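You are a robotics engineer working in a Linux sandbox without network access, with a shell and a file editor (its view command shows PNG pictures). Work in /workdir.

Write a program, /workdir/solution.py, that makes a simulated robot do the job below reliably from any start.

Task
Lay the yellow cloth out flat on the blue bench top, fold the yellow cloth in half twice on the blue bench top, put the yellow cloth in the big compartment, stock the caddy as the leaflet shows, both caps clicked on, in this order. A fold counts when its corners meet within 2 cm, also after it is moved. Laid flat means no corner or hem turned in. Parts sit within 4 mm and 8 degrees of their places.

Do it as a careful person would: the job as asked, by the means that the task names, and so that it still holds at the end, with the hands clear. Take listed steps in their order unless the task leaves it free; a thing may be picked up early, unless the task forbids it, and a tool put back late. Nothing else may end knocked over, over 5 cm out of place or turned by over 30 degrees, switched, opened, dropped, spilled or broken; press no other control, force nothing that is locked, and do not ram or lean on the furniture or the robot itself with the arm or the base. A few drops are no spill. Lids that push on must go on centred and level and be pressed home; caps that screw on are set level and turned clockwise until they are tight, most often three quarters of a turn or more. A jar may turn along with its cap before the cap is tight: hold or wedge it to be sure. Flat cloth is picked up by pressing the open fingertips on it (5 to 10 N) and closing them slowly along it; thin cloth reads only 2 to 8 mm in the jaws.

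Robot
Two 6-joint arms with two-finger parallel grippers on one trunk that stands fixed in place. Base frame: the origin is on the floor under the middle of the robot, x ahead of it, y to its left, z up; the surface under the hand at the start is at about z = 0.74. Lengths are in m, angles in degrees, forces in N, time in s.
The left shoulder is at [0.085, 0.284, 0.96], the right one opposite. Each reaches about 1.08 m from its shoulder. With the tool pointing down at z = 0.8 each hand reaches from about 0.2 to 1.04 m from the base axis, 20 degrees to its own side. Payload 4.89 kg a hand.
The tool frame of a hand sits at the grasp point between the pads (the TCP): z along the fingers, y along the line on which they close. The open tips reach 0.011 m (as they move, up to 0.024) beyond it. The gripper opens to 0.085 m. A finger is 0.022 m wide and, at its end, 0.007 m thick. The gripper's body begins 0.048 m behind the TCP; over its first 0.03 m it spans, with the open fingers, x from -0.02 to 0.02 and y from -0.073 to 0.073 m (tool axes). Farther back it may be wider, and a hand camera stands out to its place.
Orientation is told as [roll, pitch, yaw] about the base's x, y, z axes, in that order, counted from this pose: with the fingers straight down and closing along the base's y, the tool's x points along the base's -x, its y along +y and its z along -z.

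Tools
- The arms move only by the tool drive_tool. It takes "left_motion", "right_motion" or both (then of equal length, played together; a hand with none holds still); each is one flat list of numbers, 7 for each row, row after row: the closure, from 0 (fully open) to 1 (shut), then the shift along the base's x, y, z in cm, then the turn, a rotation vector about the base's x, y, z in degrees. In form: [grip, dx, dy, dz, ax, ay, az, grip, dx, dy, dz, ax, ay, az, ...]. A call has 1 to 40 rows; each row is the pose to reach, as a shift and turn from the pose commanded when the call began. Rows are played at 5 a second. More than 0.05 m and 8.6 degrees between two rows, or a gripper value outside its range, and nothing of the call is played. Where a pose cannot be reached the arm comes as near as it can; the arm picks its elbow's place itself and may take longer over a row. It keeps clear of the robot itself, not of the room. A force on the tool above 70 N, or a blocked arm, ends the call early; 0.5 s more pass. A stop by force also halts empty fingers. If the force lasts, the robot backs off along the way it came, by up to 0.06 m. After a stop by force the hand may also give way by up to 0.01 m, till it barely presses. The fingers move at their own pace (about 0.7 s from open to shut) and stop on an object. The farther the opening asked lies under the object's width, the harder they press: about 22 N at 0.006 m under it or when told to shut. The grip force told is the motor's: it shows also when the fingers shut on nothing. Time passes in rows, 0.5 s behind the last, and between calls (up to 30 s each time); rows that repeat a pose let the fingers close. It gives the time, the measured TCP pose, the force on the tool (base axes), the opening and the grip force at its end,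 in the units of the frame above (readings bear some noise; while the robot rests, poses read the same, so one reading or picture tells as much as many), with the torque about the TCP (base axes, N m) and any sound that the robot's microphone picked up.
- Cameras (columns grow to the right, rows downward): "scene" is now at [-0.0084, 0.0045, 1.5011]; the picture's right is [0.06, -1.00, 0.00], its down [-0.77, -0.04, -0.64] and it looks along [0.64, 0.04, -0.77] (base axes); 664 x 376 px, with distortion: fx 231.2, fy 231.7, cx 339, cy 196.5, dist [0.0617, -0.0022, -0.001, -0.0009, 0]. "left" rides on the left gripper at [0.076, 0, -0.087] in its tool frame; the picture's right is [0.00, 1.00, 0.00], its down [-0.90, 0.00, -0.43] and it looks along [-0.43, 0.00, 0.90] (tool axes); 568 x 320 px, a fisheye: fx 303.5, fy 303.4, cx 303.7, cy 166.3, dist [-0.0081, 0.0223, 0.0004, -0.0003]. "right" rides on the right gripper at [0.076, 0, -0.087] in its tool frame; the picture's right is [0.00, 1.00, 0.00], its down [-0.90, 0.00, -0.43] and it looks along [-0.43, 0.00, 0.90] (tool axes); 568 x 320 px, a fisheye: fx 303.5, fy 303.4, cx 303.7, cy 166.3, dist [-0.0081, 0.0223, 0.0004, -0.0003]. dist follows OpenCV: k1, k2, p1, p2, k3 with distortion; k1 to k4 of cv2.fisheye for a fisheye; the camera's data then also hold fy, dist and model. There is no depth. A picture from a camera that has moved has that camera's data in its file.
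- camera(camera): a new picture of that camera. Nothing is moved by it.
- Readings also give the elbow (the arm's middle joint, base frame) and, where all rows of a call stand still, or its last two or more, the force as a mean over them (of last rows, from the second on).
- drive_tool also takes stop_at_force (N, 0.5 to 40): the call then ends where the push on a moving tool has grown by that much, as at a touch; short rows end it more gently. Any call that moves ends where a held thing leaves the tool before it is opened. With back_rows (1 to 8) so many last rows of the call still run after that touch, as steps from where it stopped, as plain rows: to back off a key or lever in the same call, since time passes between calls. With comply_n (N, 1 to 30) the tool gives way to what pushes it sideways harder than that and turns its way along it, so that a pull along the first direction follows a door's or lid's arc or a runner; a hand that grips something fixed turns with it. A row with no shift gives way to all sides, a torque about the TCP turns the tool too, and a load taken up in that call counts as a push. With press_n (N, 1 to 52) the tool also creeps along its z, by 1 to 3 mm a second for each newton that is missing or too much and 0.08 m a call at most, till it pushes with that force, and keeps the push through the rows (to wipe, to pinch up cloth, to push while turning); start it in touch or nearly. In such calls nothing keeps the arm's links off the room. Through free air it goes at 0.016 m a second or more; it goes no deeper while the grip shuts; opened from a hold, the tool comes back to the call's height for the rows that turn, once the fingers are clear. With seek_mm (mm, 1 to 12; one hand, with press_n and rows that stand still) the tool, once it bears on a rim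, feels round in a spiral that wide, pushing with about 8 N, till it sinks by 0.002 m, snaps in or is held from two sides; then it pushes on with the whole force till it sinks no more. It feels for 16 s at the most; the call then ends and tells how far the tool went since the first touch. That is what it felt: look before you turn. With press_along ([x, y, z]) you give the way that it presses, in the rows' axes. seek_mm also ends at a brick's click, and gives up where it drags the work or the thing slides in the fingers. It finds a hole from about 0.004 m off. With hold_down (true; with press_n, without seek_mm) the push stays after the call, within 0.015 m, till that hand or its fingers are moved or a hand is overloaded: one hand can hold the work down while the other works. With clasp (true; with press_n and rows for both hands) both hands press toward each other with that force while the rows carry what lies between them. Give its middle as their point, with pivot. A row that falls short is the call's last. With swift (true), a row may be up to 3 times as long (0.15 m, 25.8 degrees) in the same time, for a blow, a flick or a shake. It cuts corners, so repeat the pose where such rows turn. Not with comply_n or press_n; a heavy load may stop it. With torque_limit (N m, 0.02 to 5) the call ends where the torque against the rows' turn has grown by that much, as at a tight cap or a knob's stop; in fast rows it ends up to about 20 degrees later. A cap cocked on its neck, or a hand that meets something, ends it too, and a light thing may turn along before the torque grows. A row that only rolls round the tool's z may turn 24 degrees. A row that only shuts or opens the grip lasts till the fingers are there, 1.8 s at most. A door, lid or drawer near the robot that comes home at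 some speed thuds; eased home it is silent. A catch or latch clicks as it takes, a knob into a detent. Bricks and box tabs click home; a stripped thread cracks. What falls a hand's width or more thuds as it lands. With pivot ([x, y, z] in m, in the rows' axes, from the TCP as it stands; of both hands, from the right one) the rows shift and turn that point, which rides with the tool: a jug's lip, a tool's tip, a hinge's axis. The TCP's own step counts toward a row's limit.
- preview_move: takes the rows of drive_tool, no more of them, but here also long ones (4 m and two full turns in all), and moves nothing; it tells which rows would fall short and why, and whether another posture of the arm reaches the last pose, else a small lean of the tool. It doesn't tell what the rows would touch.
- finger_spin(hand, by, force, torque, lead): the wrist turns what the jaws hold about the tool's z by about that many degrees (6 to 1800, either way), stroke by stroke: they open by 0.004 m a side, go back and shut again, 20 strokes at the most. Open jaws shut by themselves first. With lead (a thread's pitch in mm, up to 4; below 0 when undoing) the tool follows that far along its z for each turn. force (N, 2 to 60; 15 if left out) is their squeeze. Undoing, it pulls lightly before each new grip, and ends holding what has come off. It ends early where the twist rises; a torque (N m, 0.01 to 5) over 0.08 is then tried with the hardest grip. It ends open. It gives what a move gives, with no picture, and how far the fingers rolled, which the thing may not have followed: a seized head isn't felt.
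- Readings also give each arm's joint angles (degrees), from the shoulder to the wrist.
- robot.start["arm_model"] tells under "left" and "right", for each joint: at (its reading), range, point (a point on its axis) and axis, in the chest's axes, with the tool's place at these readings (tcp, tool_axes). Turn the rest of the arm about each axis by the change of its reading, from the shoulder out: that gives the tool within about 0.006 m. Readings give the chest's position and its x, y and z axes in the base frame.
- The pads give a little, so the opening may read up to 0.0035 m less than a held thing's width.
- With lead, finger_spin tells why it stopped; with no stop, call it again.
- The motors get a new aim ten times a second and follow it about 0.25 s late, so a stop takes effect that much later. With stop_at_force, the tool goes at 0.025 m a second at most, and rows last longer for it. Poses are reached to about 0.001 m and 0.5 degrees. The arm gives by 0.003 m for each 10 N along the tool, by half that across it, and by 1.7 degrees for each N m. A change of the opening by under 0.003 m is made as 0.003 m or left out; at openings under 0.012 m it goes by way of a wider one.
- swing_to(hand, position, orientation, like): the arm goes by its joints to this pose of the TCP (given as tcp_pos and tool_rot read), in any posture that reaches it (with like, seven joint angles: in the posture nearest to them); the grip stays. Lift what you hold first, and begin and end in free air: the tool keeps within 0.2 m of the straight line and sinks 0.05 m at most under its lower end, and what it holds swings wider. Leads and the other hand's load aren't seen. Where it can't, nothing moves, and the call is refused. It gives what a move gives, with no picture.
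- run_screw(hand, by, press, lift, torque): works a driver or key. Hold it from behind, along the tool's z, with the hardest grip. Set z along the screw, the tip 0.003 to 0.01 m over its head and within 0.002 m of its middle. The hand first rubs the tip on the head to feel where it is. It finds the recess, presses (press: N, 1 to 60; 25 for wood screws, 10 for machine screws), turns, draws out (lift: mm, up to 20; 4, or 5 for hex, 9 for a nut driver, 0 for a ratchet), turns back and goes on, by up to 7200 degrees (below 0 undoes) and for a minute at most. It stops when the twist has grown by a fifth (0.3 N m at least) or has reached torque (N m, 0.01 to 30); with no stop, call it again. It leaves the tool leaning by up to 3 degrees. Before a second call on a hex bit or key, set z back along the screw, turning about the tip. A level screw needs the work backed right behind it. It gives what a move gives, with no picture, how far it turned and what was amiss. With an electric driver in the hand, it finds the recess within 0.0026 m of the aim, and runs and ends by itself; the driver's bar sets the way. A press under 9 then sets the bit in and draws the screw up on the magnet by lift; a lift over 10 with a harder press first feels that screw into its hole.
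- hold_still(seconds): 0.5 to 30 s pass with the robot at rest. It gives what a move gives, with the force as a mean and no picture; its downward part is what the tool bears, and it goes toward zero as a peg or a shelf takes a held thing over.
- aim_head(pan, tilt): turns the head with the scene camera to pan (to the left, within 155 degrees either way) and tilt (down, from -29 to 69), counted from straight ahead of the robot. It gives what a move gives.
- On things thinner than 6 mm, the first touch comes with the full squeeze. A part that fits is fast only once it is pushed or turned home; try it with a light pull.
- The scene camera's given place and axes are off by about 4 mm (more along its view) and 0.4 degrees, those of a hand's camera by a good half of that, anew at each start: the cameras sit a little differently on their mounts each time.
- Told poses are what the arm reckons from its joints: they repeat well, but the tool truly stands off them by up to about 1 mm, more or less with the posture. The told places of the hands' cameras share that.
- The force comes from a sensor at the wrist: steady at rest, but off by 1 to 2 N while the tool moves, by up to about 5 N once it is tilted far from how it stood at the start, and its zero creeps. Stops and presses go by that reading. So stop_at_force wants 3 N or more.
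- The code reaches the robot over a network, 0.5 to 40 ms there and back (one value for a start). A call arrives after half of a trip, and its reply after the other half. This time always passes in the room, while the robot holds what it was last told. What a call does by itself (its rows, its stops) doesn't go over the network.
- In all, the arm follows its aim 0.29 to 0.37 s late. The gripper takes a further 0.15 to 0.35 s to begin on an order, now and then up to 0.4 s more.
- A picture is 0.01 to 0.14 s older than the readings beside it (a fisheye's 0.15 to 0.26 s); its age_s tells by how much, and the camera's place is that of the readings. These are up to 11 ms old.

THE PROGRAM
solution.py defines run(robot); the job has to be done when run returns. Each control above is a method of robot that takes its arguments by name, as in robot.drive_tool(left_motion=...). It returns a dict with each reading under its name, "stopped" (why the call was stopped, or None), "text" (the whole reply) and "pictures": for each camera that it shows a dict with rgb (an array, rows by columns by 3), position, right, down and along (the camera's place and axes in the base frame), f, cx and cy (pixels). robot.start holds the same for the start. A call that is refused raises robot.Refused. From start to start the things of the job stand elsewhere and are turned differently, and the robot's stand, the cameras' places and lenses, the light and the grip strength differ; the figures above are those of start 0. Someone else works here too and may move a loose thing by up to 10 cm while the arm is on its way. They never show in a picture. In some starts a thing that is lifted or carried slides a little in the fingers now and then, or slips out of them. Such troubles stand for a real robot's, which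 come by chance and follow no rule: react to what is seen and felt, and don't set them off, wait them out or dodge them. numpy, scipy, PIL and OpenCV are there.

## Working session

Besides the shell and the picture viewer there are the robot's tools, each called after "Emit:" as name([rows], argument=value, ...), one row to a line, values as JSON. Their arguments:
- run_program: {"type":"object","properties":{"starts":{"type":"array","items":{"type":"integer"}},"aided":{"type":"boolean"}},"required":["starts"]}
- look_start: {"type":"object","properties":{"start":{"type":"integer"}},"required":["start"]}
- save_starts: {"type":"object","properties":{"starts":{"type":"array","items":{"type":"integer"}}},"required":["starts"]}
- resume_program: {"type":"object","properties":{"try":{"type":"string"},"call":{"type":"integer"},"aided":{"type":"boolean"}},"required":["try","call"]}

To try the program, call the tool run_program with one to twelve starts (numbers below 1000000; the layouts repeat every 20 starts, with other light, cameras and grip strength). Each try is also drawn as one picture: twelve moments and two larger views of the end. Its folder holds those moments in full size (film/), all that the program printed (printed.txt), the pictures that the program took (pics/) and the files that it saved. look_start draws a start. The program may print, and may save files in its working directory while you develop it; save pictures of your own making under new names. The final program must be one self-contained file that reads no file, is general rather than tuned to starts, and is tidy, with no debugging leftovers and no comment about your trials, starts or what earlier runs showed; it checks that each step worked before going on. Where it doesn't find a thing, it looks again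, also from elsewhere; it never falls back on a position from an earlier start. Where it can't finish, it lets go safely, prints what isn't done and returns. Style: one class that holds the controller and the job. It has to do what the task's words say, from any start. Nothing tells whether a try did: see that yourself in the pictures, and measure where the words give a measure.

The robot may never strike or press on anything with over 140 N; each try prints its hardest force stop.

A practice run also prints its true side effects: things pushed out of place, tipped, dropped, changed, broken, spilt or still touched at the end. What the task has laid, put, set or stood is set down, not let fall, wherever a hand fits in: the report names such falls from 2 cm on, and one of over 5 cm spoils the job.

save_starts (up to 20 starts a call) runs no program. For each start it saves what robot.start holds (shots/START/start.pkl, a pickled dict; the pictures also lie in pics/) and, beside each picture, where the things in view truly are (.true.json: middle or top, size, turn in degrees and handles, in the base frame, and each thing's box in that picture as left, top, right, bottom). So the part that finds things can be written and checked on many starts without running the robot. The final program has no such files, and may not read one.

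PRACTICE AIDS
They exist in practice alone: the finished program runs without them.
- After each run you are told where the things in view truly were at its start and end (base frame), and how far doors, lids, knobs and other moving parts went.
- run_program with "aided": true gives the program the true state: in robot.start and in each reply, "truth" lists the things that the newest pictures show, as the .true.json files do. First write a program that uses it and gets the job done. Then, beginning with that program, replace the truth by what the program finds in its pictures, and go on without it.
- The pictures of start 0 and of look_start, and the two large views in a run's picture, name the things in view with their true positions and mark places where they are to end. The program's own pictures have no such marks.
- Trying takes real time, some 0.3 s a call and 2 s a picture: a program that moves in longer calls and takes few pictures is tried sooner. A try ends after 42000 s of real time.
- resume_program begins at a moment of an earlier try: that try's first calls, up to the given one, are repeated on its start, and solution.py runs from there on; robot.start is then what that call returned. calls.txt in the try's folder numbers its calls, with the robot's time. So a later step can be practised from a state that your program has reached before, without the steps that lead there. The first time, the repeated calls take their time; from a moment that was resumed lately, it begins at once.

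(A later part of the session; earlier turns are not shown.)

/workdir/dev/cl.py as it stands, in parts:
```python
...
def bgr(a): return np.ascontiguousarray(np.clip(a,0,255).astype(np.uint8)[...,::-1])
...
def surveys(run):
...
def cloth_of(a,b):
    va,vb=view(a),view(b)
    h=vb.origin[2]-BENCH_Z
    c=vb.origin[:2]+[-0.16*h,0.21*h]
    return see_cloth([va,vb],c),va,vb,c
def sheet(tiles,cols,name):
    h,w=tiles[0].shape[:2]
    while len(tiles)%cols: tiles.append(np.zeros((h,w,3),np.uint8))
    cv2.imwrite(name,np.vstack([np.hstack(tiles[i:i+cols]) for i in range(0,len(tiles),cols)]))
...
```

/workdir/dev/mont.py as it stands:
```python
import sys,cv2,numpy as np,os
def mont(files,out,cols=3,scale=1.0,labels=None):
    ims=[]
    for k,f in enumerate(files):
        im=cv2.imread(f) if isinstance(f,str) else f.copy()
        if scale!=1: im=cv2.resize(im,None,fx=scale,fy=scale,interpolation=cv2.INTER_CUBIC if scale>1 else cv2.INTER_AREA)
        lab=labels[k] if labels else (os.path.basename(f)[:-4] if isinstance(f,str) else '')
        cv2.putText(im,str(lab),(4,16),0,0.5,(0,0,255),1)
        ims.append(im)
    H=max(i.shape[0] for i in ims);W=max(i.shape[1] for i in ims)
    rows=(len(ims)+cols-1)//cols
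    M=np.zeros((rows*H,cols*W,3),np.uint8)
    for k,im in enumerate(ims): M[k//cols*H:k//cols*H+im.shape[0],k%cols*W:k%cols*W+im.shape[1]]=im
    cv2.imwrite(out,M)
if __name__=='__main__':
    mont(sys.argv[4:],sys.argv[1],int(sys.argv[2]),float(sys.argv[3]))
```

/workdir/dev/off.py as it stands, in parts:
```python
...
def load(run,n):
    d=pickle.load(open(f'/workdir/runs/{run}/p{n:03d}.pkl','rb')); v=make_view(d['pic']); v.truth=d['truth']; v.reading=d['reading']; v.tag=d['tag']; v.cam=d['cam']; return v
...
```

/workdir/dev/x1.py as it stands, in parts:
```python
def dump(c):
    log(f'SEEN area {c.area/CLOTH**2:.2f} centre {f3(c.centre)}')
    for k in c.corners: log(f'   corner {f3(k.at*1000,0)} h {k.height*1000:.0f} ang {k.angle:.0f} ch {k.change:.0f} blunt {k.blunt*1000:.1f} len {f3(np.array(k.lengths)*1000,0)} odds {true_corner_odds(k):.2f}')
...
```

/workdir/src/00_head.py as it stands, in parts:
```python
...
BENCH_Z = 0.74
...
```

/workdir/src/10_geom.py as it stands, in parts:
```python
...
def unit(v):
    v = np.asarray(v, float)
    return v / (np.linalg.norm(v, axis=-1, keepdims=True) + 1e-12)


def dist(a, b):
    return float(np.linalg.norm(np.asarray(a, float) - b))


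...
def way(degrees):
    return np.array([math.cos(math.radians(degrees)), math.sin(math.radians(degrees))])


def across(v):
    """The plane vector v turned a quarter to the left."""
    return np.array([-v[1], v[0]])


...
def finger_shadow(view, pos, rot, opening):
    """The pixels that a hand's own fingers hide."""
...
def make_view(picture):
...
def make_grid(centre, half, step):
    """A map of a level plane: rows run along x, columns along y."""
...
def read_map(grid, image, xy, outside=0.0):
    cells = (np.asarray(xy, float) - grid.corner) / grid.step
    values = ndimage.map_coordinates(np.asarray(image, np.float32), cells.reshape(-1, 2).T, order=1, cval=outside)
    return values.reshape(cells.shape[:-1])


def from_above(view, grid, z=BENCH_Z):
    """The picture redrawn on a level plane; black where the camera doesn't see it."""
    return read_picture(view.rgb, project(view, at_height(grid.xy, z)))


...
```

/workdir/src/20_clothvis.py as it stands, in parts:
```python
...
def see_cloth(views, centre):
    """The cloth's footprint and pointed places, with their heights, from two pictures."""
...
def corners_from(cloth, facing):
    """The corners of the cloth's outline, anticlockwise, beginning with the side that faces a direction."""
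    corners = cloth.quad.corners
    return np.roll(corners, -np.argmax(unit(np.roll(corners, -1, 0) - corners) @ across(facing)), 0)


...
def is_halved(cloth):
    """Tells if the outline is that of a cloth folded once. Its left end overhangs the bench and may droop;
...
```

```bash
cd /workdir && grep -l "lay_flat" dev/x*.py; ls -t dev/x*.py | head -12; cat dev/x40.py | head -60; cat dev/e47.py; cat dev/off.py; ls -t dev/e*.py | head -20
```

```text
dev/x14.py
dev/x24.py
dev/x28.py
dev/x30.py
dev/x35.py
dev/x44.py
dev/x48.py
dev/x47.py
dev/x47base.py
dev/x46.py
dev/x46base.py
dev/x45.py
dev/x44.py
dev/x43.py
dev/x42.py
dev/x42base.py
dev/x41.py
dev/x40.py
def setup(j,p):
    p.show=False; j.obstacles=lambda: np.array([[.6,.1,.77]])
    j.zone=np.array([j.pos['right'][0]+.15,j.pos['right'][1]+.03]); j.free[:]=True
    j.grip={'left':1.0,'right':1.0}
    return way(yaw_of(j.rot['left'])-90)
def note(j,p,t,cam='right'):
    j.look(cam); log('RES',t,cs(p),mx(p),'top %.0f'%(1e3*(p.truth['yellow cloth']['top_z']-.74)),'F',f3(j.force('right'),1))
def survey(j,p,t):
    c=j.survey_cloth(); log('RES survey',t,f3(c.quad.sides*1e3,0) if c.quad else None,cs(p),mx(p)); return c

def smooth(j,p,end,outward,L=.07,G=.066,tilt=2,N=5,level=True):
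    pin=end-L*outward
    rots=j.pinch_turns({'right':(pin+L/2*outward,outward,.06)})
    if not rots: log('RES no turn'); return
    rot=rots['right']; dip=.011*abs(rot.apply([1,0,0])[2])
    def row(gap,up=0,t=tilt):
        lean=leaned(yawed(0),outward,t)
        return xyz(pin,BENCH_Z+4*CLOTH_THICK+dip+up)+lean.apply(xyz(outward*gap/2,0)+tip_reach(gap)*rot.apply(UP)),lean*rot,closure(gap)
    j.travel({'right':row(.0145,.04)},.85)
    j.follow({'right':row(.0145,.003)},step=.008)
    gaps=np.linspace(.0145,G,1+math.floor((G-.0145)/.0033))
    rows=[row(.0145,.003)]*4+[row(g,.003) for g in gaps]+[row(G,.003)]+([row(G,.003,-1)]*3 if level else [])
    j.drive({'right':[(g,pos,r) for pos,r,g in rows]},press_n=N,press_along=[0,0,-1])
    note(j,p,'stroked')
    j.follow({'right':(j.pos['right']+.05*UP,)},step=.015)
    note(j,p,f'smoothed d {heading(outward):.0f} tilt {tilt} N {N}')
def release(j,p):
    outward=setup(j,p); T=j.tip_of('right')
    j.open_and_leave(HANDS,.024,-.035*outward)
    j.cloth_at=T[:2]+.05*outward-.05*across(outward),.2
    return survey(j,p,'released')

def pressat(j,p,at,d,N,rows):
    rot=j.pinch_turns({'right':(at,d,.02)})['right']
    j.travel({'right':(*tips_at('right',xyz(at,BENCH_Z+.04),rot),1.0)},.8)
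    j.follow({'right':tips_at('right',xyz(at,BENCH_Z+.007),rot)},step=.008)
    j.drive({'right':[(1.0,j.pos['right'],j.rot['right'])]*rows},press_n=N,press_along=[0,0,-1]); note(j,p,'pressing')
    j.follow({'right':(j.pos['right']+.05*UP,)},step=.015); note(j,p,f'pressed {N} {rows}')
def exp(j,p):
    c=release(j,p)
    far_left,near_left,near_right,far_right=corners_from(c,way(90))
    right,near=unit(near_right-near_left),unit(near_right-far_right)
    d=unit(right+.8*near)
    smooth(j,p,near_right,d,L=.06,G=.082,tilt=1,N=8,level=False)
    at=corners(p)[2,:2]
    smooth(j,p,at,d,L=.05,G=.066,tilt=0,N=8,level=False)
    pressat(j,p,corners(p)[2,:2]-.008*d,d,8,30)
from cl import *
import pickle
FIN={212:14,213:18,214:14,215:28,216:9,217:14,218:14,219:10,220:48,221:16,222:10,223:12}
out=[]
for run,m,st in pickle.load(open('/workdir/tmp/folds.pkl','rb')):
    S=[]
    for V,C in st:
        views=[]
        for d in V:
            v=SimpleNamespace(**d); v.rgb=np.float32(v.rgb); v.valid=np.float32(v.valid); views.append(v)
        h=views[1].origin[2]-BENCH_Z
        S.append((see_cloth(views,views[1].origin[:2]+[-0.16*h,0.21*h]),views,C))
    out.append((run[9:],m,S))
for run in sorted(os.path.basename(d) for d in glob.glob('/workdir/runs/082_*')):
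    S=[cloth_of(a,b) for a,b in surveys(run)]
    k=next(k for k in range(1,len(S)) if .45<S[k][0].spread<.55 and S[k-1][0].spread>.9)
    out.append((run[9:],FIN[int(run[9:])],[(s[0],[s[1],s[2]],None) for s in S[k-1:k+2]]))
def mark(cl,views,sig,inset):
    K=corners_from(cl,way(90)); g=make_grid(K[2],0.09,0.001)
    inside=ndimage.distance_transform_edt(read_map(cl.grid,cl.mask,g.xy)>.5)*g.step
    d=np.linalg.norm(g.xy-K[2],axis=-1); r=[]
    for v in views:
        b=np.log(from_above(v,g,BENCH_Z+.005)[...,:2].mean(-1)+1).astype(np.float32)
        hp=np.abs(cv2.GaussianBlur(b,(0,0),sig)-cv2.GaussianBlur(b,(0,0),2.5*sig))
        r.append(hp[(inside>inset)&(d<.06)].max())
    return r
for name,m,S in sorted(out,key=lambda o:-o[1]):
    (f,_,_),(h,_,HC),(q,V,_)=S
    if h.quad is None or q.quad is None: print(name,m,'noquad'); continue
    K=corners_from(h,way(90)); o=[np.argmin(np.linalg.norm(h.quad.corners-x,axis=1)) for x in K]
    pair=''
    if HC is not None:
        i=np.argsort(HC[:,1]); pair='R %2.0f L %2.0f'%(1e3*dist(HC[i[0]],HC[i[1]]),1e3*dist(HC[i[2]],HC[i[3]]))
    print(name,'%2.0f'%m,'H',is_halved(h)*1,'blunt NL NR',np.round(h.quad.blunt[o][1:3]*1e3),'sides',np.round(h.quad.sides[o]*1e3),pair,'| Q',is_quartered(q)*1,'b %.0f'%(1e3*q.quad.blunt.max()),'mark',np.round(np.array(mark(q,V,1.5,.016))*100,1))
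print('tidy false:',[(n,round(m)) for n,m,S in out if S[2][0].quad and not is_tidy(S[2][0])])
print('halved false:',[(n,round(m)) for n,m,S in out if not is_halved(S[1][0])])
print('left curl:',[(n,round(m)) for n,m,S in out if S[0][0].quad and S[0][0].quad.blunt[S[0][0].quad.corners[:,1]>S[0][0].centre[1]].max()>.0078])
import sys,glob,pickle,os,importlib.util,numpy as np,cv2
sys.path.insert(0,'/workdir/dev')
from mont import mont
src=''.join(open(f).read() for f in sorted(glob.glob('/workdir/src/*.py')))
exec(compile(src,'src','exec'))
def load(run,n):
    d=pickle.load(open(f'/workdir/runs/{run}/p{n:03d}.pkl','rb')); v=make_view(d['pic']); v.truth=d['truth']; v.reading=d['reading']; v.tag=d['tag']; v.cam=d['cam']; return v
def nums(run): return [int(os.path.basename(f)[1:-4]) for f in sorted(glob.glob(f'/workdir/runs/{run}/p[0-9]*.pkl'))]
def bgr(a): return np.ascontiguousarray(np.clip(a,0,255).astype(np.uint8)[...,::-1])
def f3(v,n=3): return '['+' '.join(f'{x:.{n}f}' for x in np.ravel(v))+']'
TN={'tube cap':'swab tube cap'}
def true_pose(v,name):
    t=v.truth.get(TN.get(name,name))
    if t is None or t['tilt']>5: return None
    return xyz(t['centre'],t['foot_top_z'][0]),UP
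RUNS18=sorted(os.path.basename(d) for d in glob.glob('/workdir/runs/018_*'))
SPOTS=np.array([(0.1,0.03),(0.1,0.0),(0.1,0.06),(0.1,-0.025),(0.06,-0.035),(0.14,-0.035),(0.06,0.028),(0.14,0.028)])
_W={}
def prep(run,n):
    if run not in _W:
        V=[load(run,k) for k in ((2,4,6,8) if run<'019' else [n for n in nums(run)[:14] if 'calibrate' in load(run,n).tag and load(run,n).cam=='left'])]
        f,trim,_=fit_caddy(V,spot_caddy(V[1],(0.62,0.15),0.3),list(HOLES),0.008,True)
        _W[run]=(f,trim,np.median([[np.median(read_picture(v.rgb[...,k],project(trimmed(v,trim),np.insert(placed(f,SPOTS),2,INSERT_TOP,1)))) for k in range(3)] for v in V],0))
    f,trim,white=_W[run]; v=trimmed(load(run,n),trim); r=v.reading
    v.pos,v.rot,v.gap=np.array(r['left_tcp_pos']),Rotation.from_euler('xyz',r['left_tool_rot'],degrees=True),r['left_finger_gap']
    v.valid=np.float32(~finger_shadow(v,v.pos,v.rot,v.gap))
    return study(v,white)
dev/e62.py
dev/e61.py
dev/e60.py
dev/e59.py
dev/e58.py
dev/e57.py
dev/e56.py
dev/e55.py
dev/e54.py
dev/e53.py
dev/e52.py
dev/e51.py
dev/e50.py
dev/e49.py
dev/e43.py
dev/e48.py
dev/e47.py
dev/e46.py
dev/e45.py
dev/e42.py
```

```bash
cd /workdir && cat dev/cl.py; cat dev/e48.py; sed -n 1,60p src/60_stock.py; nproc
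```

```text
"""offline view of clean runs: surveys"""
import sys,glob,json,os,numpy as np,cv2
sys.path.insert(0,'/workdir/dev')
src=''.join(open(f).read() for f in sorted(glob.glob('/workdir/src/*.py')))
exec(compile(src,'src','exec'))
from PIL import Image
def bgr(a): return np.ascontiguousarray(np.clip(a,0,255).astype(np.uint8)[...,::-1])
def pics(run):
    out=[]
    for f in sorted(glob.glob(f'/workdir/runs/{run}/pics/*.json')):
        if f.endswith('.true.json'): continue
        n,cam=os.path.basename(f)[:-5].split('_')
        d=json.load(open(f)); d['n']=int(n); d['cam']=cam; d['file']=f[:-5]+'.png'
        out.append(d)
    return out
def view(d):
    v=make_view({**d,'rgb':np.array(Image.open(d['file']).convert('RGB'))})
    if d['cam']!='scene':
        # tool axes from the camera's
        r,dn,al=v.axes
        Rc=np.array([[0,1,0],[-0.903,0,-0.429],[-0.429,0,0.903]])
        T=v.axes.T@Rc   # tool->base
        rot=Rotation.from_matrix(T@np.diag([-1,1,-1]))
        pos=v.origin-rot.apply(CAMERA_AT)
        v.pos,v.rot=pos,rot
        v.valid=np.float32(~finger_shadow(v,pos,rot,0.085))
    return v
def calls(run):
    return [l.split() for l in open(f'/workdir/runs/{run}/calls.txt')]
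def surveys(run):
    P=pics(run); out=[]
    cams=[c for c in calls(run) if c[-1]=='camera']
    P=[p for p in P if p['n']>0]
    for p,c in zip(P,cams): p['call'],p['t']=int(c[0]),float(c[1])
    for a,b in zip(P,P[1:]):
        if a['cam']==b['cam']=='right' and a['position'][2]>1.04 and b['position'][2]>1.04 and -0.01<b['position'][0]-a['position'][0]<0.27 and b['call']==a['call']+2 and a['along'][2]<-0.9:
            out.append((a,b))
    return out
def cloth_of(a,b):
    va,vb=view(a),view(b)
    h=vb.origin[2]-BENCH_Z
    c=vb.origin[:2]+[-0.16*h,0.21*h]
    return see_cloth([va,vb],c),va,vb,c
def sheet(tiles,cols,name):
    h,w=tiles[0].shape[:2]
    while len(tiles)%cols: tiles.append(np.zeros((h,w,3),np.uint8))
    cv2.imwrite(name,np.vstack([np.hstack(tiles[i:i+cols]) for i in range(0,len(tiles),cols)]))
if __name__=='__main__':
    tiles=[]
    for run in sys.argv[1:]:
        for k,(a,b) in enumerate(surveys(run)):
            cl,va,vb,c=cloth_of(a,b)
            g=make_grid(c+[.01,0],0.2,0.002)
            im=bgr(from_above(vb,g))[::-1,::-1].copy()
            q=cl.quad if cl else None
            s=f'{run[-3:]} #{k} call {b["call"]} t {b["t"]:.0f} sp {cl.spread:.3f}' if cl else 'none'
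            print(s, '' if q is None else f'sides {np.round(q.sides*1e3)} blunt {np.round(q.blunt*1e3,1)} wavy {q.wavy*1e3:.1f}')
            cv2.putText(im,f'{run[-3:]} #{k} {cl.spread:.2f}' if cl else '',(3,14),0,0.5,(255,255,255),1)
            tiles.append(im)
    sheet(tiles,8,'/workdir/tmp/cl.png')
import numpy as np, itertools
C={224:[[0.535, 0.093, 0.749], [0.536, 0.092, 0.751], [0.535, 0.087, 0.757], [0.537, 0.092, 0.758]],
225:[[0.641, 0.254, 0.757], [0.641, 0.256, 0.759], [0.641, 0.255, 0.761], [0.654, 0.271, 0.753]],
227:[[0.585, 0.093, 0.762], [0.584, 0.1, 0.774], [0.578, 0.097, 0.752], [0.599, 0.105, 0.75]],
229:[[0.587, 0.112, 0.75], [0.591, 0.108, 0.757], [0.589, 0.111, 0.749], [0.608, 0.103, 0.749]],
230:[[0.486, 0.196, 0.749], [0.481, 0.195, 0.751], [0.479, 0.192, 0.753], [0.476, 0.205, 0.754]],
231:[[0.526, 0.157, 0.755], [0.531, 0.152, 0.758], [0.531, 0.154, 0.762], [0.527, 0.159, 0.749]],
232:[[0.516, 0.111, 0.749], [0.516, 0.112, 0.751], [0.518, 0.106, 0.751], [0.522, 0.106, 0.753]],
233:[[0.579, 0.258, 0.758], [0.581, 0.259, 0.749], [0.581, 0.257, 0.753], [0.581, 0.255, 0.756]],
234:[[0.575, 0.072, 0.749], [0.575, 0.07, 0.751], [0.576, 0.07, 0.756], [0.582, 0.072, 0.756]],
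235:[[0.648, 0.129, 0.759], [0.644, 0.133, 0.751], [0.641, 0.132, 0.754], [0.649, 0.128, 0.756]]}
for k,c in C.items():
    c=np.array(c)
    d3=[np.linalg.norm(a-b)*1e3 for a,b in itertools.combinations(c,2)]
    d2=[np.linalg.norm((a-b)[:2])*1e3 for a,b in itertools.combinations(c,2)]
    print(k,'3D',np.round(d3,0),round(max(d3),1),'2D',round(max(d2),1))

    # ------------------------------------------------------------ looking at the caddy and the parts

    def empty_holes(self):
        return [name for name in HOLES if name not in self.stocked]

    def view_from(self, hand, spot, height, yaw=0.0):
        """A picture with the hand upright, so high over the bench that a spot shows above the fingertips."""
        pos = xyz(spot + way(yaw) * (0.076 - 0.17 * (height + 0.087)), BENCH_Z + height)
        self.travel({hand: (pos, within_reach(hand, pos, yawed(yaw)), 0.0)}, 0.94)
        return self.look(hand)

    def find_caddy(self):
        """Look for the caddy with the head, then with the left hand, and measure it from close by."""
        spots = [(x, y) for x in (0.55, 0.75) for y in (0.15, 0.4, -0.1)]
        rough = self.caddy if self.caddy is not None else spot_caddy(self.look("scene"), (0.65, 0.1), (0.35, 0.6))
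        for spot in ([] if rough is None else [placed(rough, INSERT_AT)]) + spots:
            view = self.view_from("left", np.array(spot), 0.3)
            rough = spot_caddy(view, spot, 0.25)
            if rough is None:
                continue
            view = self.view_from("left", placed(rough, INSERT_AT), 0.22)
            frame, _, share = fit_caddy([view], rough, self.empty_holes(), 0.008)
            if share > 0.4:
                self.caddy = frame
                return True
        return False

    def calibrate(self, hand):
        """Learn how a hand's camera sits, from pictures of the insert's holes at several heights and yaws."""
        views = [self.view_from(hand, placed(self.caddy, INSERT_AT), *stand) for stand in CALIBRATION_STANDS[hand]]
        frame, trim, share = fit_caddy(views, self.caddy, self.empty_holes(), 0.008, calibrate=True)
        if share > 0.6:
            self.trim[hand] = self.trim[hand] + trim
            if hand == "left":
                self.caddy = frame
                self.white = np.median([insert_colour(trimmed(view, trim), frame) for view in views], 0)
        return share > 0.6

    def far_side(self):
        """The direction across the caddy that leads away from the robot."""
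        side = way(self.caddy[2] + 90)
        return side * np.sign(side @ self.caddy[:2])

    def floor_at(self, spot):
        """The height of what a part would stand on."""
        for frame, middle, half, z in ((self.caddy, INSERT_AT, INSERT_HALF, INSERT_TOP),
                                       (self.caddy, (0, 0), CADDY_HALF, CADDY_FLOOR + 0.008),
                                       (self.tray, (0, 0), TRAY_HALF, TRAY_FLOOR)):
            if frame is not None and (np.abs(seen_from(frame, spot) - middle) < half).all():
                return z
        return BENCH_Z

    def locate(self, name, views, grid):
        """The likeliest pose of a part that doesn't clash with the others, and its likeness."""
        part = PARTS[name]

        def fits(height, count, fit):
            spots = colour_peaks(views, part.colour, grid, TRAY_FLOOR + height, radius_at(part, part.mark), count)
            found = [fit(spot, self.floor_at(spot)) for spot in spots]
2
```

```bash
cd /workdir && cat dev/x44.py; echo ------; cat dev/x35.py; echo -----; cat dev/e53.py; echo ----; cat dev/e54.py; echo; cat dev/e55.py | head -30; grep -n "def obstacles" -A14 src/60_stock.py
```

```text
def setup(j,p):
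    p.show=False; j.obstacles=lambda: np.array([[.6,.1,.77]])
    j.zone=np.array([j.pos['right'][0]+.15,j.pos['right'][1]+.03]); j.free[:]=True
    j.grip={'left':1.0,'right':1.0}
    return way(yaw_of(j.rot['left'])-90)
def note(j,p,t,cam='right'):
    j.look(cam); log('RES',t,cs(p),mx(p),'top %.0f'%(1e3*(p.truth['yellow cloth']['top_z']-.74)),'F',f3(j.force('right'),1))
def survey(j,p,t):
    c=j.survey_cloth(); log('RES survey',t,f3(c.quad.sides*1e3,0) if c.quad else None,cs(p),mx(p)); return c

def smooth(j,p,end,outward,L=.07,G=.066,tilt=2,N=5,level=True):
    pin=end-L*outward
    rots=j.pinch_turns({'right':(pin+L/2*outward,outward,.06)})
    if not rots: log('RES no turn'); return
    rot=rots['right']; dip=.011*abs(rot.apply([1,0,0])[2])
    def row(gap,up=0,t=tilt):
        lean=leaned(yawed(0),outward,t)
        return xyz(pin,BENCH_Z+4*CLOTH_THICK+dip+up)+lean.apply(xyz(outward*gap/2,0)+tip_reach(gap)*rot.apply(UP)),lean*rot,closure(gap)
    j.travel({'right':row(.0145,.04)},.85)
    j.follow({'right':row(.0145,.003)},step=.008)
    gaps=np.linspace(.0145,G,1+math.floor((G-.0145)/.0033))
    rows=[row(.0145,.003)]*4+[row(g,.003) for g in gaps]+[row(G,.003)]+([row(G,.003,-1)]*3 if level else [])
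    j.drive({'right':[(g,pos,r) for pos,r,g in rows]},press_n=N,press_along=[0,0,-1])
    note(j,p,'stroked')
    j.follow({'right':(j.pos['right']+.05*UP,)},step=.015)
    note(j,p,f'smoothed d {heading(outward):.0f} tilt {tilt} N {N}')
def release(j,p):
    outward=setup(j,p); T=j.tip_of('right')
    j.open_and_leave(HANDS,.024,-.035*outward)
    j.cloth_at=T[:2]+.05*outward-.05*across(outward),.2
    return survey(j,p,'released')

def exp(j,p):
    c=release(j,p)
    j.park('left')
    OLD=((0.014,0.04,0),(0.014,-0.044,0),(-0.024,-0.044,0),(-0.024,-0.017,0),(-0.03,0.002,0))
    for e in (.28,.275,.27):
        out=[]
        for y in (-.24,-.195,-.15,-.1,-.05,0):
            hem=np.array([e-.017,y]); r=''
            for path in (OLD,HEM_SCOOP):
                S=hem_scoop(hem,path=path); r+='+' if j.can_follow(j.route(S[0],.9)+S) else '-'
            out.append(f'{y}:{r}')
        log('RES edge',e,*out)
    j.bench_edge=.28; j.zone=np.array([.47,-.3]); j.free[:]=True; j.lays=iter(range(3)); watch(j,p)
    j.lay_flat(); j.survey_cloth()
------
def exp(j, p):
    p.show=False; watch(j,p); watch2(j,p,False)
    spym(j,'plan_scoop',lambda r:'RES '+('None' if r is None else f3(r[0]*1000,0)+' lean %d '%r[1])+cs(p)); spym(j,'take_by_fold',lambda r:'RES %.1f '%(j.gap('left')*1e3)+cs(p))
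    wo=j.work_on
    def work(c,step,*a):
        r=wo(c,step,*a); log('RES',r is not None,cs(p),mx(p)); return r
    j.work_on=work; sk=j.stock
    def stock(n):
        r=sk(n); log('RES',r,st(p,n)); return r
    j.stock=stock; lf=j.lay_flat
    def lay():
        r=lf(); log('RES flat' if r else 'RES notflat',spread(p)); return r
    j.lay_flat=lay; ch=j.choose_hold
    def hold(*a):
        if time.time()-p.t0>5000: raise SystemError('too long')
        return ch(*a)
    j.choose_hold=hold
    j.run()
-----
exec(open('/workdir/dev/off.py').read())
import re
A=[]
for run in sorted(os.path.basename(d) for k in ('048','051','062','064','065') for d in glob.glob(f'/workdir/runs/{k}_*')):
    L=open(f'/workdir/runs/{run}/log.txt').read().split('\n'); last=None; seq=[]
    for n_,l in enumerate(L):
        m=re.match(r'#(\d+) camera',l)
        if m: last=int(m[1])
        if '> survey_cloth ->' in l: seq.append(('s',last,n_))
        for n in ('fold_once','fold_again','stow'):
            if f'> {n} ->' in l: seq.append((n,last,n_))
    for i in range(len(seq)-2):
        if [s[0] for s in seq[i:i+3]]==['s','fold_once','s']:
            try: T=[np.array(pickle.load(open(f'/workdir/runs/{run}/p{seq[i+k][1]:03d}.pkl','rb'))['truth']['yellow cloth']['own_corners']) for k in (0,2)]
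            except Exception as e: continue
            F,H=T; c=F.mean(0); d=(F-c)[:,:2]
            order=[int(np.argmax(d@v)) for v in ([1,1],[-1,1],[-1,-1],[1,-1])]
            F,H=F[order],H[order]
            if dist(H[2],H[3])>.1: continue
            o=way(100); fr=lambda v:np.array([v[:2]@across(o),-v[:2]@o])*1e3
            r,l=fr(H[2]-H[3]),fr(H[1]-H[0])
            seg=L[seq[i][2]:seq[i+1][2]]
            g=[re.findall(r'g([\d.]+)/',x) for x in seg if x.startswith('#') and ' g' in x]
            P=[x for x in seg if x.startswith('#') and 'pinch<' in x and 'camera' not in x and 'L[' in x and 'R[' in x]
            x=P[2]; pos=[np.array(v.split(),float) for v in re.findall(r'[LR]\[([^\]]*)\]\[([^\]]*)\]',x)[0][:1]+re.findall(r'[LR]\[([^\]]*)\]\[([^\]]*)\]',x)[1][:1]]
            rot=[np.array(v[1].split(),float) for v in re.findall(r'[LR]\[([^\]]*)\]\[([^\]]*)\]',x)]
            tip=[p_-.02*Rotation.from_euler('xyz',r_,degrees=True).apply(UP) for p_,r_ in zip(pos,rot)]
            ax=unit((F[0]-F[1]+F[3]-F[2])[:2]); off=[(tip[0]-(F[0]+F[1])/2)[:2],(tip[1]-(F[2]+F[3])/2)[:2]]
            A.append((r[0],l[0],off[1]@ax*1e3,off[0]@ax*1e3))
            print(run[1:3],run[9:].rjust(3),'R',f3(r,0).ljust(9),'L',f3(l,0).ljust(9),'ids',''.join(map(str,order)),'off far R %.0f L %.0f inset R %.0f L %.0f'%(off[1]@ax*1e3,off[0]@ax*1e3,off[1]@across(ax)*1e3,-off[0]@across(ax)*1e3),'rot',f3(rot[1],0),'gaps',' '.join('/'.join(x) for x in g if len(x)==2 and float(x[0])<15))
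A=np.array(A); print(np.corrcoef(A.T).round(2))
----
exec(open('/workdir/dev/off.py').read())
import re
want={'051_start106':1,'051_start108':0,'051_start121':1,'065_start189':0,'048_start92':0,'064_start178':0,'065_start195':0,'065_start184':0}
tiles=[]
for run,which in want.items():
    L=open(f'/workdir/runs/{run}/log.txt').read().split('\n'); last=None; seq=[]
    for n_,l in enumerate(L):
        m=re.match(r'#(\d+) camera',l)
        if m: last=int(m[1])
        if '> survey_cloth ->' in l: seq.append(('s',last,n_))
        for n in ('fold_once','fold_again','stow'):
            if f'> {n} ->' in l: seq.append((n,last,n_))
    k=0
    for i in range(len(seq)-2):
        if [s[0] for s in seq[i:i+3]]==['s','fold_once','s']:
            D=[pickle.load(open(f'/workdir/runs/{run}/p{seq[i+q][1]:03d}.pkl','rb')) for q in (0,2)]
            H=np.array(D[1]['truth']['yellow cloth']['own_corners'])
            if np.sort(np.linalg.norm(H[:,None]-H,axis=-1).ravel())[7]>.1: continue
            if k==which:
                for d in D:
                    C=np.array(d['truth']['yellow cloth']['own_corners']); v=make_view(d['pic'])
                    c=C[:,:2].mean(0)+([.07,0] if d is D[1] else 0); g=make_grid(c,(.17,.18),.00085)
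                    im=bgr(from_above(v,g)).copy()
                    for q in C: cv2.circle(im,tuple(int(x) for x in ((q[:2]-g.corner)/g.step)[::-1]),2,(0,0,255),-1)
                    im=im[::-1,::-1].copy(); cv2.putText(im,run,(3,14),0,.5,(255,255,255),1); tiles.append(im)
            k+=1
cv2.imwrite('/workdir/tmp/a.png',np.vstack([np.hstack(tiles[i:i+4]) for i in range(0,len(tiles)-3,4)]))

import glob,re,os,numpy as np
R=[]
for run in sorted(os.path.basename(d) for k in ('028','040','048','051','062','064','065') for d in glob.glob(f'/workdir/runs/{k}_*')):
    L=open(f'/workdir/runs/{run}/log.txt').read().split('\n'); sp=None; cur=None; D=None; op=None
    for i,l in enumerate(L):
        m=re.search(r'survey_cloth -> ([\d.]+).*\| \[([^\]]*)\] z\[([^\]]*)\]',l)
        if m:
            D2=np.array(m[2].split(),float)
            if cur and 't' in cur and .33<sp<.52 and D[4]<70 and D[1]>330:
                k=[j for j,h in enumerate(cur['hold']) if h[1] in '13']
                if len(k)==1: R.append((cur['g2'][k[0]],f"{run[1:3]} {run[9:]:>3} {sp:.2f} d13 {D[4]:3.0f} {cur['hold']} apex gap {cur['g'][k[0]]} {cur['g2'][k[0]]} open {cur['op'][k[0]]} other {cur['g2'][1-k[0]]} {cur['t']} -> {m[1]} d13 {D2[4]:3.0f}"))
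            sp=float(m[1]); cur=None; D=D2
        m=re.search(r'choose_hold -> (c\d\+\d+)\S* (c\d\+\d+)',l)
        if m: cur=dict(hold=[m[1],m[2]])
        if cur and 'op' not in cur and 'pinch<' in l and 'camera' not in l: cur['op']=[round(float(x)) for x in re.findall(r'g([\d.]+)/',l)]
        m=re.search(r'pinch -> (\w+) ([\d.]+) ([\d.]+)',l)
        if m and cur: cur['g']=[float(m[2]),float(m[3])]
        m=re.search(r'pull_taut -> 0\.(\d\d)',l)
        if m and cur: cur['t']='t'+m[1]; cur['g2']=[float(x) for x in re.findall(r'g([\d.]+)/',L[i-1])]
for r in sorted(R): print(r[1])
102:    def obstacles(self, *ignored):
103-        """Points on the parts, the tray, the caddy and the leaflet that stands behind it."""
104-        points = [mantle(PARTS[name], pose, np.linspace(0, PARTS[name].height, 12), 16)[0].reshape(-1, 3)
105-                  for name, pose in self.parts.items() if name not in ignored]
106-        points += [at_height(placed(self.caddy, rectangle(CADDY_HALF)), z) for z in (CADDY_RIM, CADDY_RIM - 0.015)]
107-        points += [at_height(placed(self.caddy, make_grid(INSERT_AT, INSERT_HALF, 0.012).xy.reshape(-1, 2)), INSERT_TOP)]
108-        if self.tray is not None:
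109-            points += [at_height(placed(self.tray, rectangle(np.subtract(TRAY_HALF, wall))), TRAY_RIM) for wall in (0, 0.003)]
110-        far = self.far_side()
111-        points += [[xyz(self.caddy[:2] + far * (0.12 + 0.37 * up) + across(far) * aside, BENCH_Z + up)
112-                    for up in np.arange(0.09, 0.28, 0.02) for aside in np.arange(-0.3, 0.31, 0.02)]]
113-        return np.vstack(points)
114-
115-    # ------------------------------------------------------------ stocking the caddy
116-
```

```bash
cd /workdir/dev && cat > e63.py <<'EOF'
# collect halved surveys
exec(open('/workdir/dev/off.py').read())
import re, cl as CL
out=[]
def pack(v): return {k:(np.uint8(x) if k=='rgb' else np.uint8(x) if k=='valid' else x) for k,x in vars(v).items() if k not in('truth','reading','tag','cam','pos','rot')}
for run in sorted(os.path.basename(d) for k in ('048','051','062','064','065') for d in glob.glob(f'/workdir/runs/{k}_*')):
    L=open(f'/workdir/runs/{run}/log.txt').read().split('\n'); last=[None,None]; seq=[]
    for l in L:
        m=re.match(r'#(\d+) camera',l)
        if m: last=[last[1],int(m[1])]
        if '> survey_cloth ->' in l: seq.append(('s',last,l))
        for n in ('fold_once','fold_again','stow'):
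            if f'> {n} ->' in l: seq.append((n,last,l))
    for i in range(len(seq)-2):
        if [s[0] for s in seq[i:i+3]]==['s','fold_once','s']:
            try: D=[pickle.load(open(f'/workdir/runs/{run}/p{n:03d}.pkl','rb')) for n in (seq[i][1][1],*seq[i+2][1])]
            except Exception as e: continue
            F,H=[np.array(d['truth']['yellow cloth']['own_corners']) for d in (D[0],D[2])]
            c=F.mean(0); d=(F-c)[:,:2]
            order=[int(np.argmax(d@v)) for v in ([1,1],[-1,1],[-1,-1],[1,-1])]
            F,H=F[order],H[order]
            if dist(H[2],H[3])>.1: continue
            o=way(100); fr=lambda v:np.array([v[:2]@across(o),-v[:2]@o])*1e3
            V=[]
            for d in D[1:]:
                v=make_view(d['pic']); r=d['reading']
                v.valid=np.float32(~finger_shadow(v,np.array(r['right_tcp_pos']),Rotation.from_euler('xyz',r['right_tool_rot'],degrees=True),.085)); V.append(pack(v))
            out.append((run[1:3]+'_'+run[9:],fr(H[2]-H[3]),fr(H[1]-H[0]),V))
for run in sorted(os.path.basename(d) for k in ('070','082','089') for d in glob.glob(f'/workdir/runs/{k}_*')):
    S=[CL.cloth_of(a,b) for a,b in CL.surveys(run)]
    for k in range(1,len(S)):
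        if S[k][0] and S[k-1][0] and .45<S[k][0].spread<.56 and S[k-1][0].spread>.9 and S[k][0].quad is not None:
            out.append((run[1:3]+'_'+run[9:],None,None,[pack(v) for v in S[k][1:3]]))
pickle.dump(out,open('/workdir/tmp/halves.pkl','wb')); print(len(out))
EOF
time python e63.py
```

```text
88
real	0m44.934s
user	0m42.438s
sys	0m3.602s
```

```bash
cd /workdir/dev && cat > e64.py <<'EOF'
from cl import *
import pickle
R=[];tiles={}
for name,r,l,V in pickle.load(open('/workdir/tmp/halves.pkl','rb')):
    views=[]
    for d in V:
        v=SimpleNamespace(**d); v.rgb=np.float32(v.rgb); v.valid=np.float32(v.valid); views.append(v)
    h=views[1].origin[2]-BENCH_Z
    c=see_cloth(views,views[1].origin[:2]+[-0.16*h,0.21*h])
    if c is None or c.quad is None: print(name,'noquad'); continue
    K=corners_from(c,way(90))
    res=[]
    for k in (3,0):
        g=make_grid(K[k],0.09,0.001)
        D=ndimage.distance_transform_edt(read_map(c.grid,c.mask,g.xy)>.5)*g.step
        d=np.linalg.norm(g.xy-K[k],axis=-1)
        lights=[np.log1p(from_above(v,g,BENCH_Z+.005)[...,:2].mean(-1)) for v in views]
        sh=[np.abs(ndimage.gaussian_filter(x,1.5)-ndimage.gaussian_filter(x,3.75)) for x in lights]
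        res+=[100*np.mean([s[(D>.016)&(d<.06)].max() for s in sh]),100*np.mean([s[(D>.016)&(d<.08)].max() for s in sh])]
    line=unit(K[2]-K[3]); width=[dist(K[3],K[2]),dist(K[0],K[1])]
    R.append((res[0],name,r,l,res,is_halved(c),width))
    g=make_grid(K[3]+[-.06,.04],(.1,.06),.0008); im=bgr(from_above(views[1],g,BENCH_Z+.003))[::-1,::-1].copy()
    cv2.putText(im,f'{name} {res[0]:.1f}'+('' if r is None else f' {r[0]:.0f}'),(3,14),0,.45,(255,255,255),1); tiles[len(R)-1]=(res[0],im)
for a,name,r,l,res,ok,w in sorted(R,key=lambda x:-x[0]):
    print(name,'halved',int(ok),'R',None if r is None else np.round(r),'L',None if l is None else np.round(l),np.round(res,1),'w',np.round(np.array(w)*1e3))
sheet([im for _,im in sorted(tiles.values(),key=lambda x:-x[0])][:33],11,'/workdir/tmp/a.png')
EOF
time python e64.py
```

```text
48_101 halved 0 R [6. 6.] L [1. 5.] [14.3 14.5  6.9  6.9] w [92. 89.]
64_178 halved 1 R [11. -5.] L [-3. -2.] [14.3 14.3  1.4  1.4] w [133. 150.]
48_92 halved 0 R [31. 10.] L [-0.  9.] [14.2 14.2 17.3 19.3] w [76. 73.]
65_189 halved 0 R [-15.  13.] L [ 5. 13.] [12.4 12.8  2.1  2.1] w [145. 152.]
51_121 halved 1 R [-18.   6.] L [10.  6.] [7.9 7.9 1.1 1.2] w [145. 144.]
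51_108 halved 1 R [-12.  -1.] L [ 8. -3.] [5.6 5.6 1.4 1.5] w [149. 141.]
62_123 halved 1 R [ -4. -11.] L [ 2. -1.] [5.  5.  1.7 1.8] w [148. 150.]
89_229 halved 1 R None L None [3.6 3.6 1.  1.4] w [146. 143.]
64_168 halved 1 R [-3. -6.] L [ 1. -0.] [2.6 2.6 2.1 2.3] w [148. 151.]
89_230 halved 1 R None L None [2.5 2.5 2.3 2.3] w [145. 148.]
51_108 halved 1 R [-1. -3.] L [ 10. -12.] [2.3 2.3 1.6 2. ] w [149. 145.]
51_106 halved 1 R [-14.  -7.] L [ 5. -2.] [2.3 2.4 1.7 1.8] w [144. 149.]
89_226 halved 0 R None L None [2.2 3.2 1.2 1.2] w [142. 150.]
82_220 halved 0 R None L None [2.1 2.1 1.2 1.6] w [151. 142.]
65_195 halved 1 R [-2. -7.] L [16. -2.] [2.  2.3 2.5 2.5] w [149. 149.]
51_107 halved 1 R [-0.  4.] L [3. 2.] [2.  2.  1.7 2.1] w [151. 143.]
82_219 halved 1 R None L None [2.  2.1 1.7 1.8] w [150. 148.]
51_107 halved 1 R [0. 0.] L [-0. -2.] [2.  2.  1.5 1.8] w [148. 149.]
48_95 halved 1 R [ 0. -3.] L [-2. -3.] [2.  2.3 2.5 2.5] w [145. 141.]
82_213 halved 1 R None L None [2.  2.  0.8 0.8] w [145. 150.]
62_124 halved 1 R [-3.  8.] L [6. 7.] [1.9 1.9 1.3 1.5] w [152. 146.]
51_111 halved 1 R [-2.  3.] L [1. 4.] [1.9 1.9 1.7 1.7] w [149. 150.]
62_132 halved 1 R [-2.  2.] L [0. 8.] [1.9 1.9 1.8 2.1] w [150. 149.]
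82_221 halved 1 R None L None [1.9 2.  1.3 1.4] w [148. 145.]
89_227 halved 1 R None L None [1.8 1.8 1.1 1.1] w [145. 149.]
89_228 halved 1 R None L None [1.8 1.8 1.6 1.8] w [147. 149.]
51_118 halved 1 R [-1.  5.] L [5. 5.] [1.8 1.8 1.8 2. ] w [152. 137.]
89_233 halved 1 R None L None [1.8 1.9 1.9 1.9] w [150. 146.]
48_99 halved 1 R [-2.  8.] L [2. 5.] [1.7 1.7 1.4 1.5] w [151. 144.]
64_170 halved 1 R [-2.  3.] L [5. 1.] [1.7 1.7 1.4 1.5] w [148. 150.]
65_187 halved 1 R [-2.  4.] L [-5.  8.] [1.7 1.7 1.2 1.3] w [150. 146.]
64_165 halved 1 R [  0. -10.] L [-2. -2.] [1.6 2.  1.7 1.9] w [151. 139.]
65_182 halved 1 R [-0. -2.] L [ 8. -1.] [1.6 1.6 1.8 1.8] w [148. 149.]
64_171 halved 1 R [-5.  6.] L [-9. 13.] [1.6 1.6 1.3 1.4] w [149. 149.]
64_160 halved 1 R [-2. -5.] L [ 3. -2.] [1.6 1.8 1.3 1.6] w [149. 147.]
82_216 halved 1 R None L None [1.6 1.7 1.8 1.8] w [149. 149.]
62_134 halved 1 R [-5. -3.] L [ 3. -1.] [1.6 1.8 1.4 1.7] w [148. 148.]
89_231 halved 1 R None L None [1.6 1.6 1.3 1.4] w [149. 146.]
51_106 halved 1 R [-1. 14.] L [ 5. 11.] [1.6 1.8 1.5 1.6] w [145. 150.]
48_102 halved 1 R [-1. -4.] L [-0. -1.] [1.5 1.6 1.8 1.8] w [147. 148.]
51_112 halved 1 R [-0.  4.] L [-1.  5.] [1.5 1.6 1.2 1.3] w [149. 142.]
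82_223 halved 1 R None L None [1.5 1.5 0.8 1. ] w [148. 139.]
82_212 halved 1 R None L None [1.5 1.5 1.3 1.6] w [149. 147.]
48_100 halved 0 R [ 0. 13.] L [ 8. 11.] [1.5 1.5 1.6 1.7] w [152. 145.]
51_104 halved 1 R [-2.  6.] L [2. 5.] [1.5 1.5 0.9 1.2] w [152. 140.]
65_194 halved 1 R [0. 2.] L [9. 7.] [1.5 1.5 1.2 1.4] w [151. 142.]
89_232 halved 1 R None L None [1.4 1.8 1.9 1.9] w [148. 148.]
51_109 halved 1 R [-2.  7.] L [5. 2.] [1.4 1.4 1.3 1.4] w [147. 149.]
65_197 halved 1 R [-2.  2.] L [2. 4.] [1.4 1.4 1.1 1.2] w [149. 146.]
65_191 halved 1 R [ 0. -4.] L [2. 3.] [1.4 1.6 1.4 1.4] w [151. 145.]
64_169 halved 1 R [-3.  1.] L [5. 6.] [1.4 1.4 1.2 1.2] w [149. 147.]
65_188 halved 1 R [1. 2.] L [5. 6.] [1.4 1.5 1.3 1.3] w [151. 138.]
51_110 halved 1 R [-3.  2.] L [ 0. -3.] [1.4 1.4 1.5 1.6] w [150. 146.]
62_137 halved 1 R [-1.  9.] L [3. 6.] [1.4 1.4 1.  1.1] w [150. 144.]
51_121 halved 1 R [-3.  7.] L [ 8. 19.] [1.3 1.5 1.  1.2] w [146. 149.]
64_167 halved 1 R [-2.  2.] L [1. 6.] [1.3 1.5 1.3 1.3] w [149. 150.]
51_105 halved 1 R [-1.  5.] L [5. 4.] [1.3 1.3 1.3 1.3] w [150. 148.]
64_166 halved 1 R [ 3. -2.] L [0. 0.] [1.3 1.5 1.5 1.5] w [148. 149.]
48_103 halved 1 R [ 1. -3.] L [-0. -2.] [1.3 1.4 1.3 1.7] w [148. 140.]
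82_217 halved 1 R None L None [1.3 1.3 1.2 1.2] w [147. 149.]
65_181 halved 1 R [ 4. -9.] L [-2. -3.] [1.3 1.5 1.3 1.5] w [144. 146.]
65_192 halved 1 R [-2.  1.] L [0. 7.] [1.3 1.3 1.6 1.6] w [149. 148.]
65_184 halved 1 R [-1.  7.] L [1. 3.] [1.3 1.3 1.  1.2] w [152. 141.]
89_235 halved 1 R None L None [1.3 1.3 1.3 1.3] w [144. 147.]
82_218 halved 1 R None L None [1.3 1.3 1.6 1.6] w [147. 148.]
48_98 halved 1 R [-3.  5.] L [10.  5.] [1.3 1.3 0.8 0.9] w [149. 146.]
51_105 halved 1 R [ 1. -5.] L [ 0. -5.] [1.3 1.5 1.4 1.5] w [149. 145.]
48_96 halved 1 R [-2.  2.] L [4. 4.] [1.2 1.3 1.4 1.6] w [151. 148.]
64_179 halved 1 R [4. 4.] L [2. 3.] [1.2 1.2 1.  1.1] w [148. 147.]
89_226 halved 1 R None L None [1.2 1.2 8.  8. ] w [147. 145.]
65_183 halved 1 R [-2.  8.] L [2. 4.] [1.2 1.2 0.8 1. ] w [148. 147.]
82_215 halved 1 R None L None [1.2 1.3 1.  1.2] w [148. 148.]
62_133 halved 1 R [-0.  9.] L [4. 6.] [1.2 1.2 1.2 1.2] w [147. 148.]
65_184 halved 1 R [-3. -4.] L [-1.  3.] [1.2 1.3 1.3 1.3] w [150. 146.]
62_136 halved 1 R [ 1. -3.] L [ 1. -5.] [1.1 1.3 1.3 1.3] w [146. 149.]
51_110 halved 1 R [-1.  8.] L [4. 7.] [1.1 1.4 1.6 1.6] w [148. 149.]
62_135 halved 1 R [ 1. -4.] L [10. -4.] [1.1 1.2 1.4 1.4] w [151. 144.]
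82_222 halved 1 R None L None [1.1 1.2 1.3 1.3] w [150. 144.]
62_122 halved 1 R [-1. -3.] L [ 0. -3.] [1.1 1.5 1.3 1.3] w [149. 145.]
89_234 halved 1 R None L None [1.  1.3 1.  1. ] w [147. 148.]
48_97 halved 1 R [-2.  2.] L [2. 6.] [1.  1.2 1.2 1.3] w [150. 143.]
48_93 halved 1 R [-0.  5.] L [4. 5.] [1.  1.1 1.1 1.1] w [147. 150.]
62_141 halved 1 R [ 0. -5.] L [ 3. -2.] [1.  1.1 0.9 1. ] w [148. 147.]
82_214 halved 1 R None L None [0.9 1.  1.  1. ] w [147. 148.]
64_161 halved 1 R [-2.  4.] L [-2.  5.] [0.9 1.3 1.  1. ] w [153. 142.]
62_139 halved 1 R [ 1. -2.] L [-1. -1.] [0.9 0.9 0.9 0.9] w [148. 148.]
89_224 halved 1 R None L None [0.9 1.1 0.9 0.9] w [148. 148.]
89_225 halved 1 R None L None [0.8 0.9 0.8 0.8] w [148. 140.]
real	0m15.712s
user	0m12.633s
sys	0m3.121s
```

```bash
cd /workdir/dev && cat > e65.py <<'EOF'
from cl import *
import pickle
tiles=[]
for name,r,l,V in pickle.load(open('/workdir/tmp/halves.pkl','rb')):
    if name not in('89_226','89_229','62_123','64_178','51_108','89_230'): continue
    views=[]
    for d in V:
        v=SimpleNamespace(**d); v.rgb=np.float32(v.rgb); v.valid=np.float32(v.valid); views.append(v)
    h=views[1].origin[2]-BENCH_Z
    c=see_cloth(views,views[1].origin[:2]+[-0.16*h,0.21*h])
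    g=make_grid(c.centre,(.11,.17),.0007); im=bgr(from_above(views[1],g,BENCH_Z+.003))[::-1,::-1].copy()
    cv2.putText(im,name,(3,14),0,.45,(255,255,255),1); tiles.append(im)
sheet(tiles,3,'/workdir/tmp/a.png')
EOF
python e65.py
```

```text
(no output)
```

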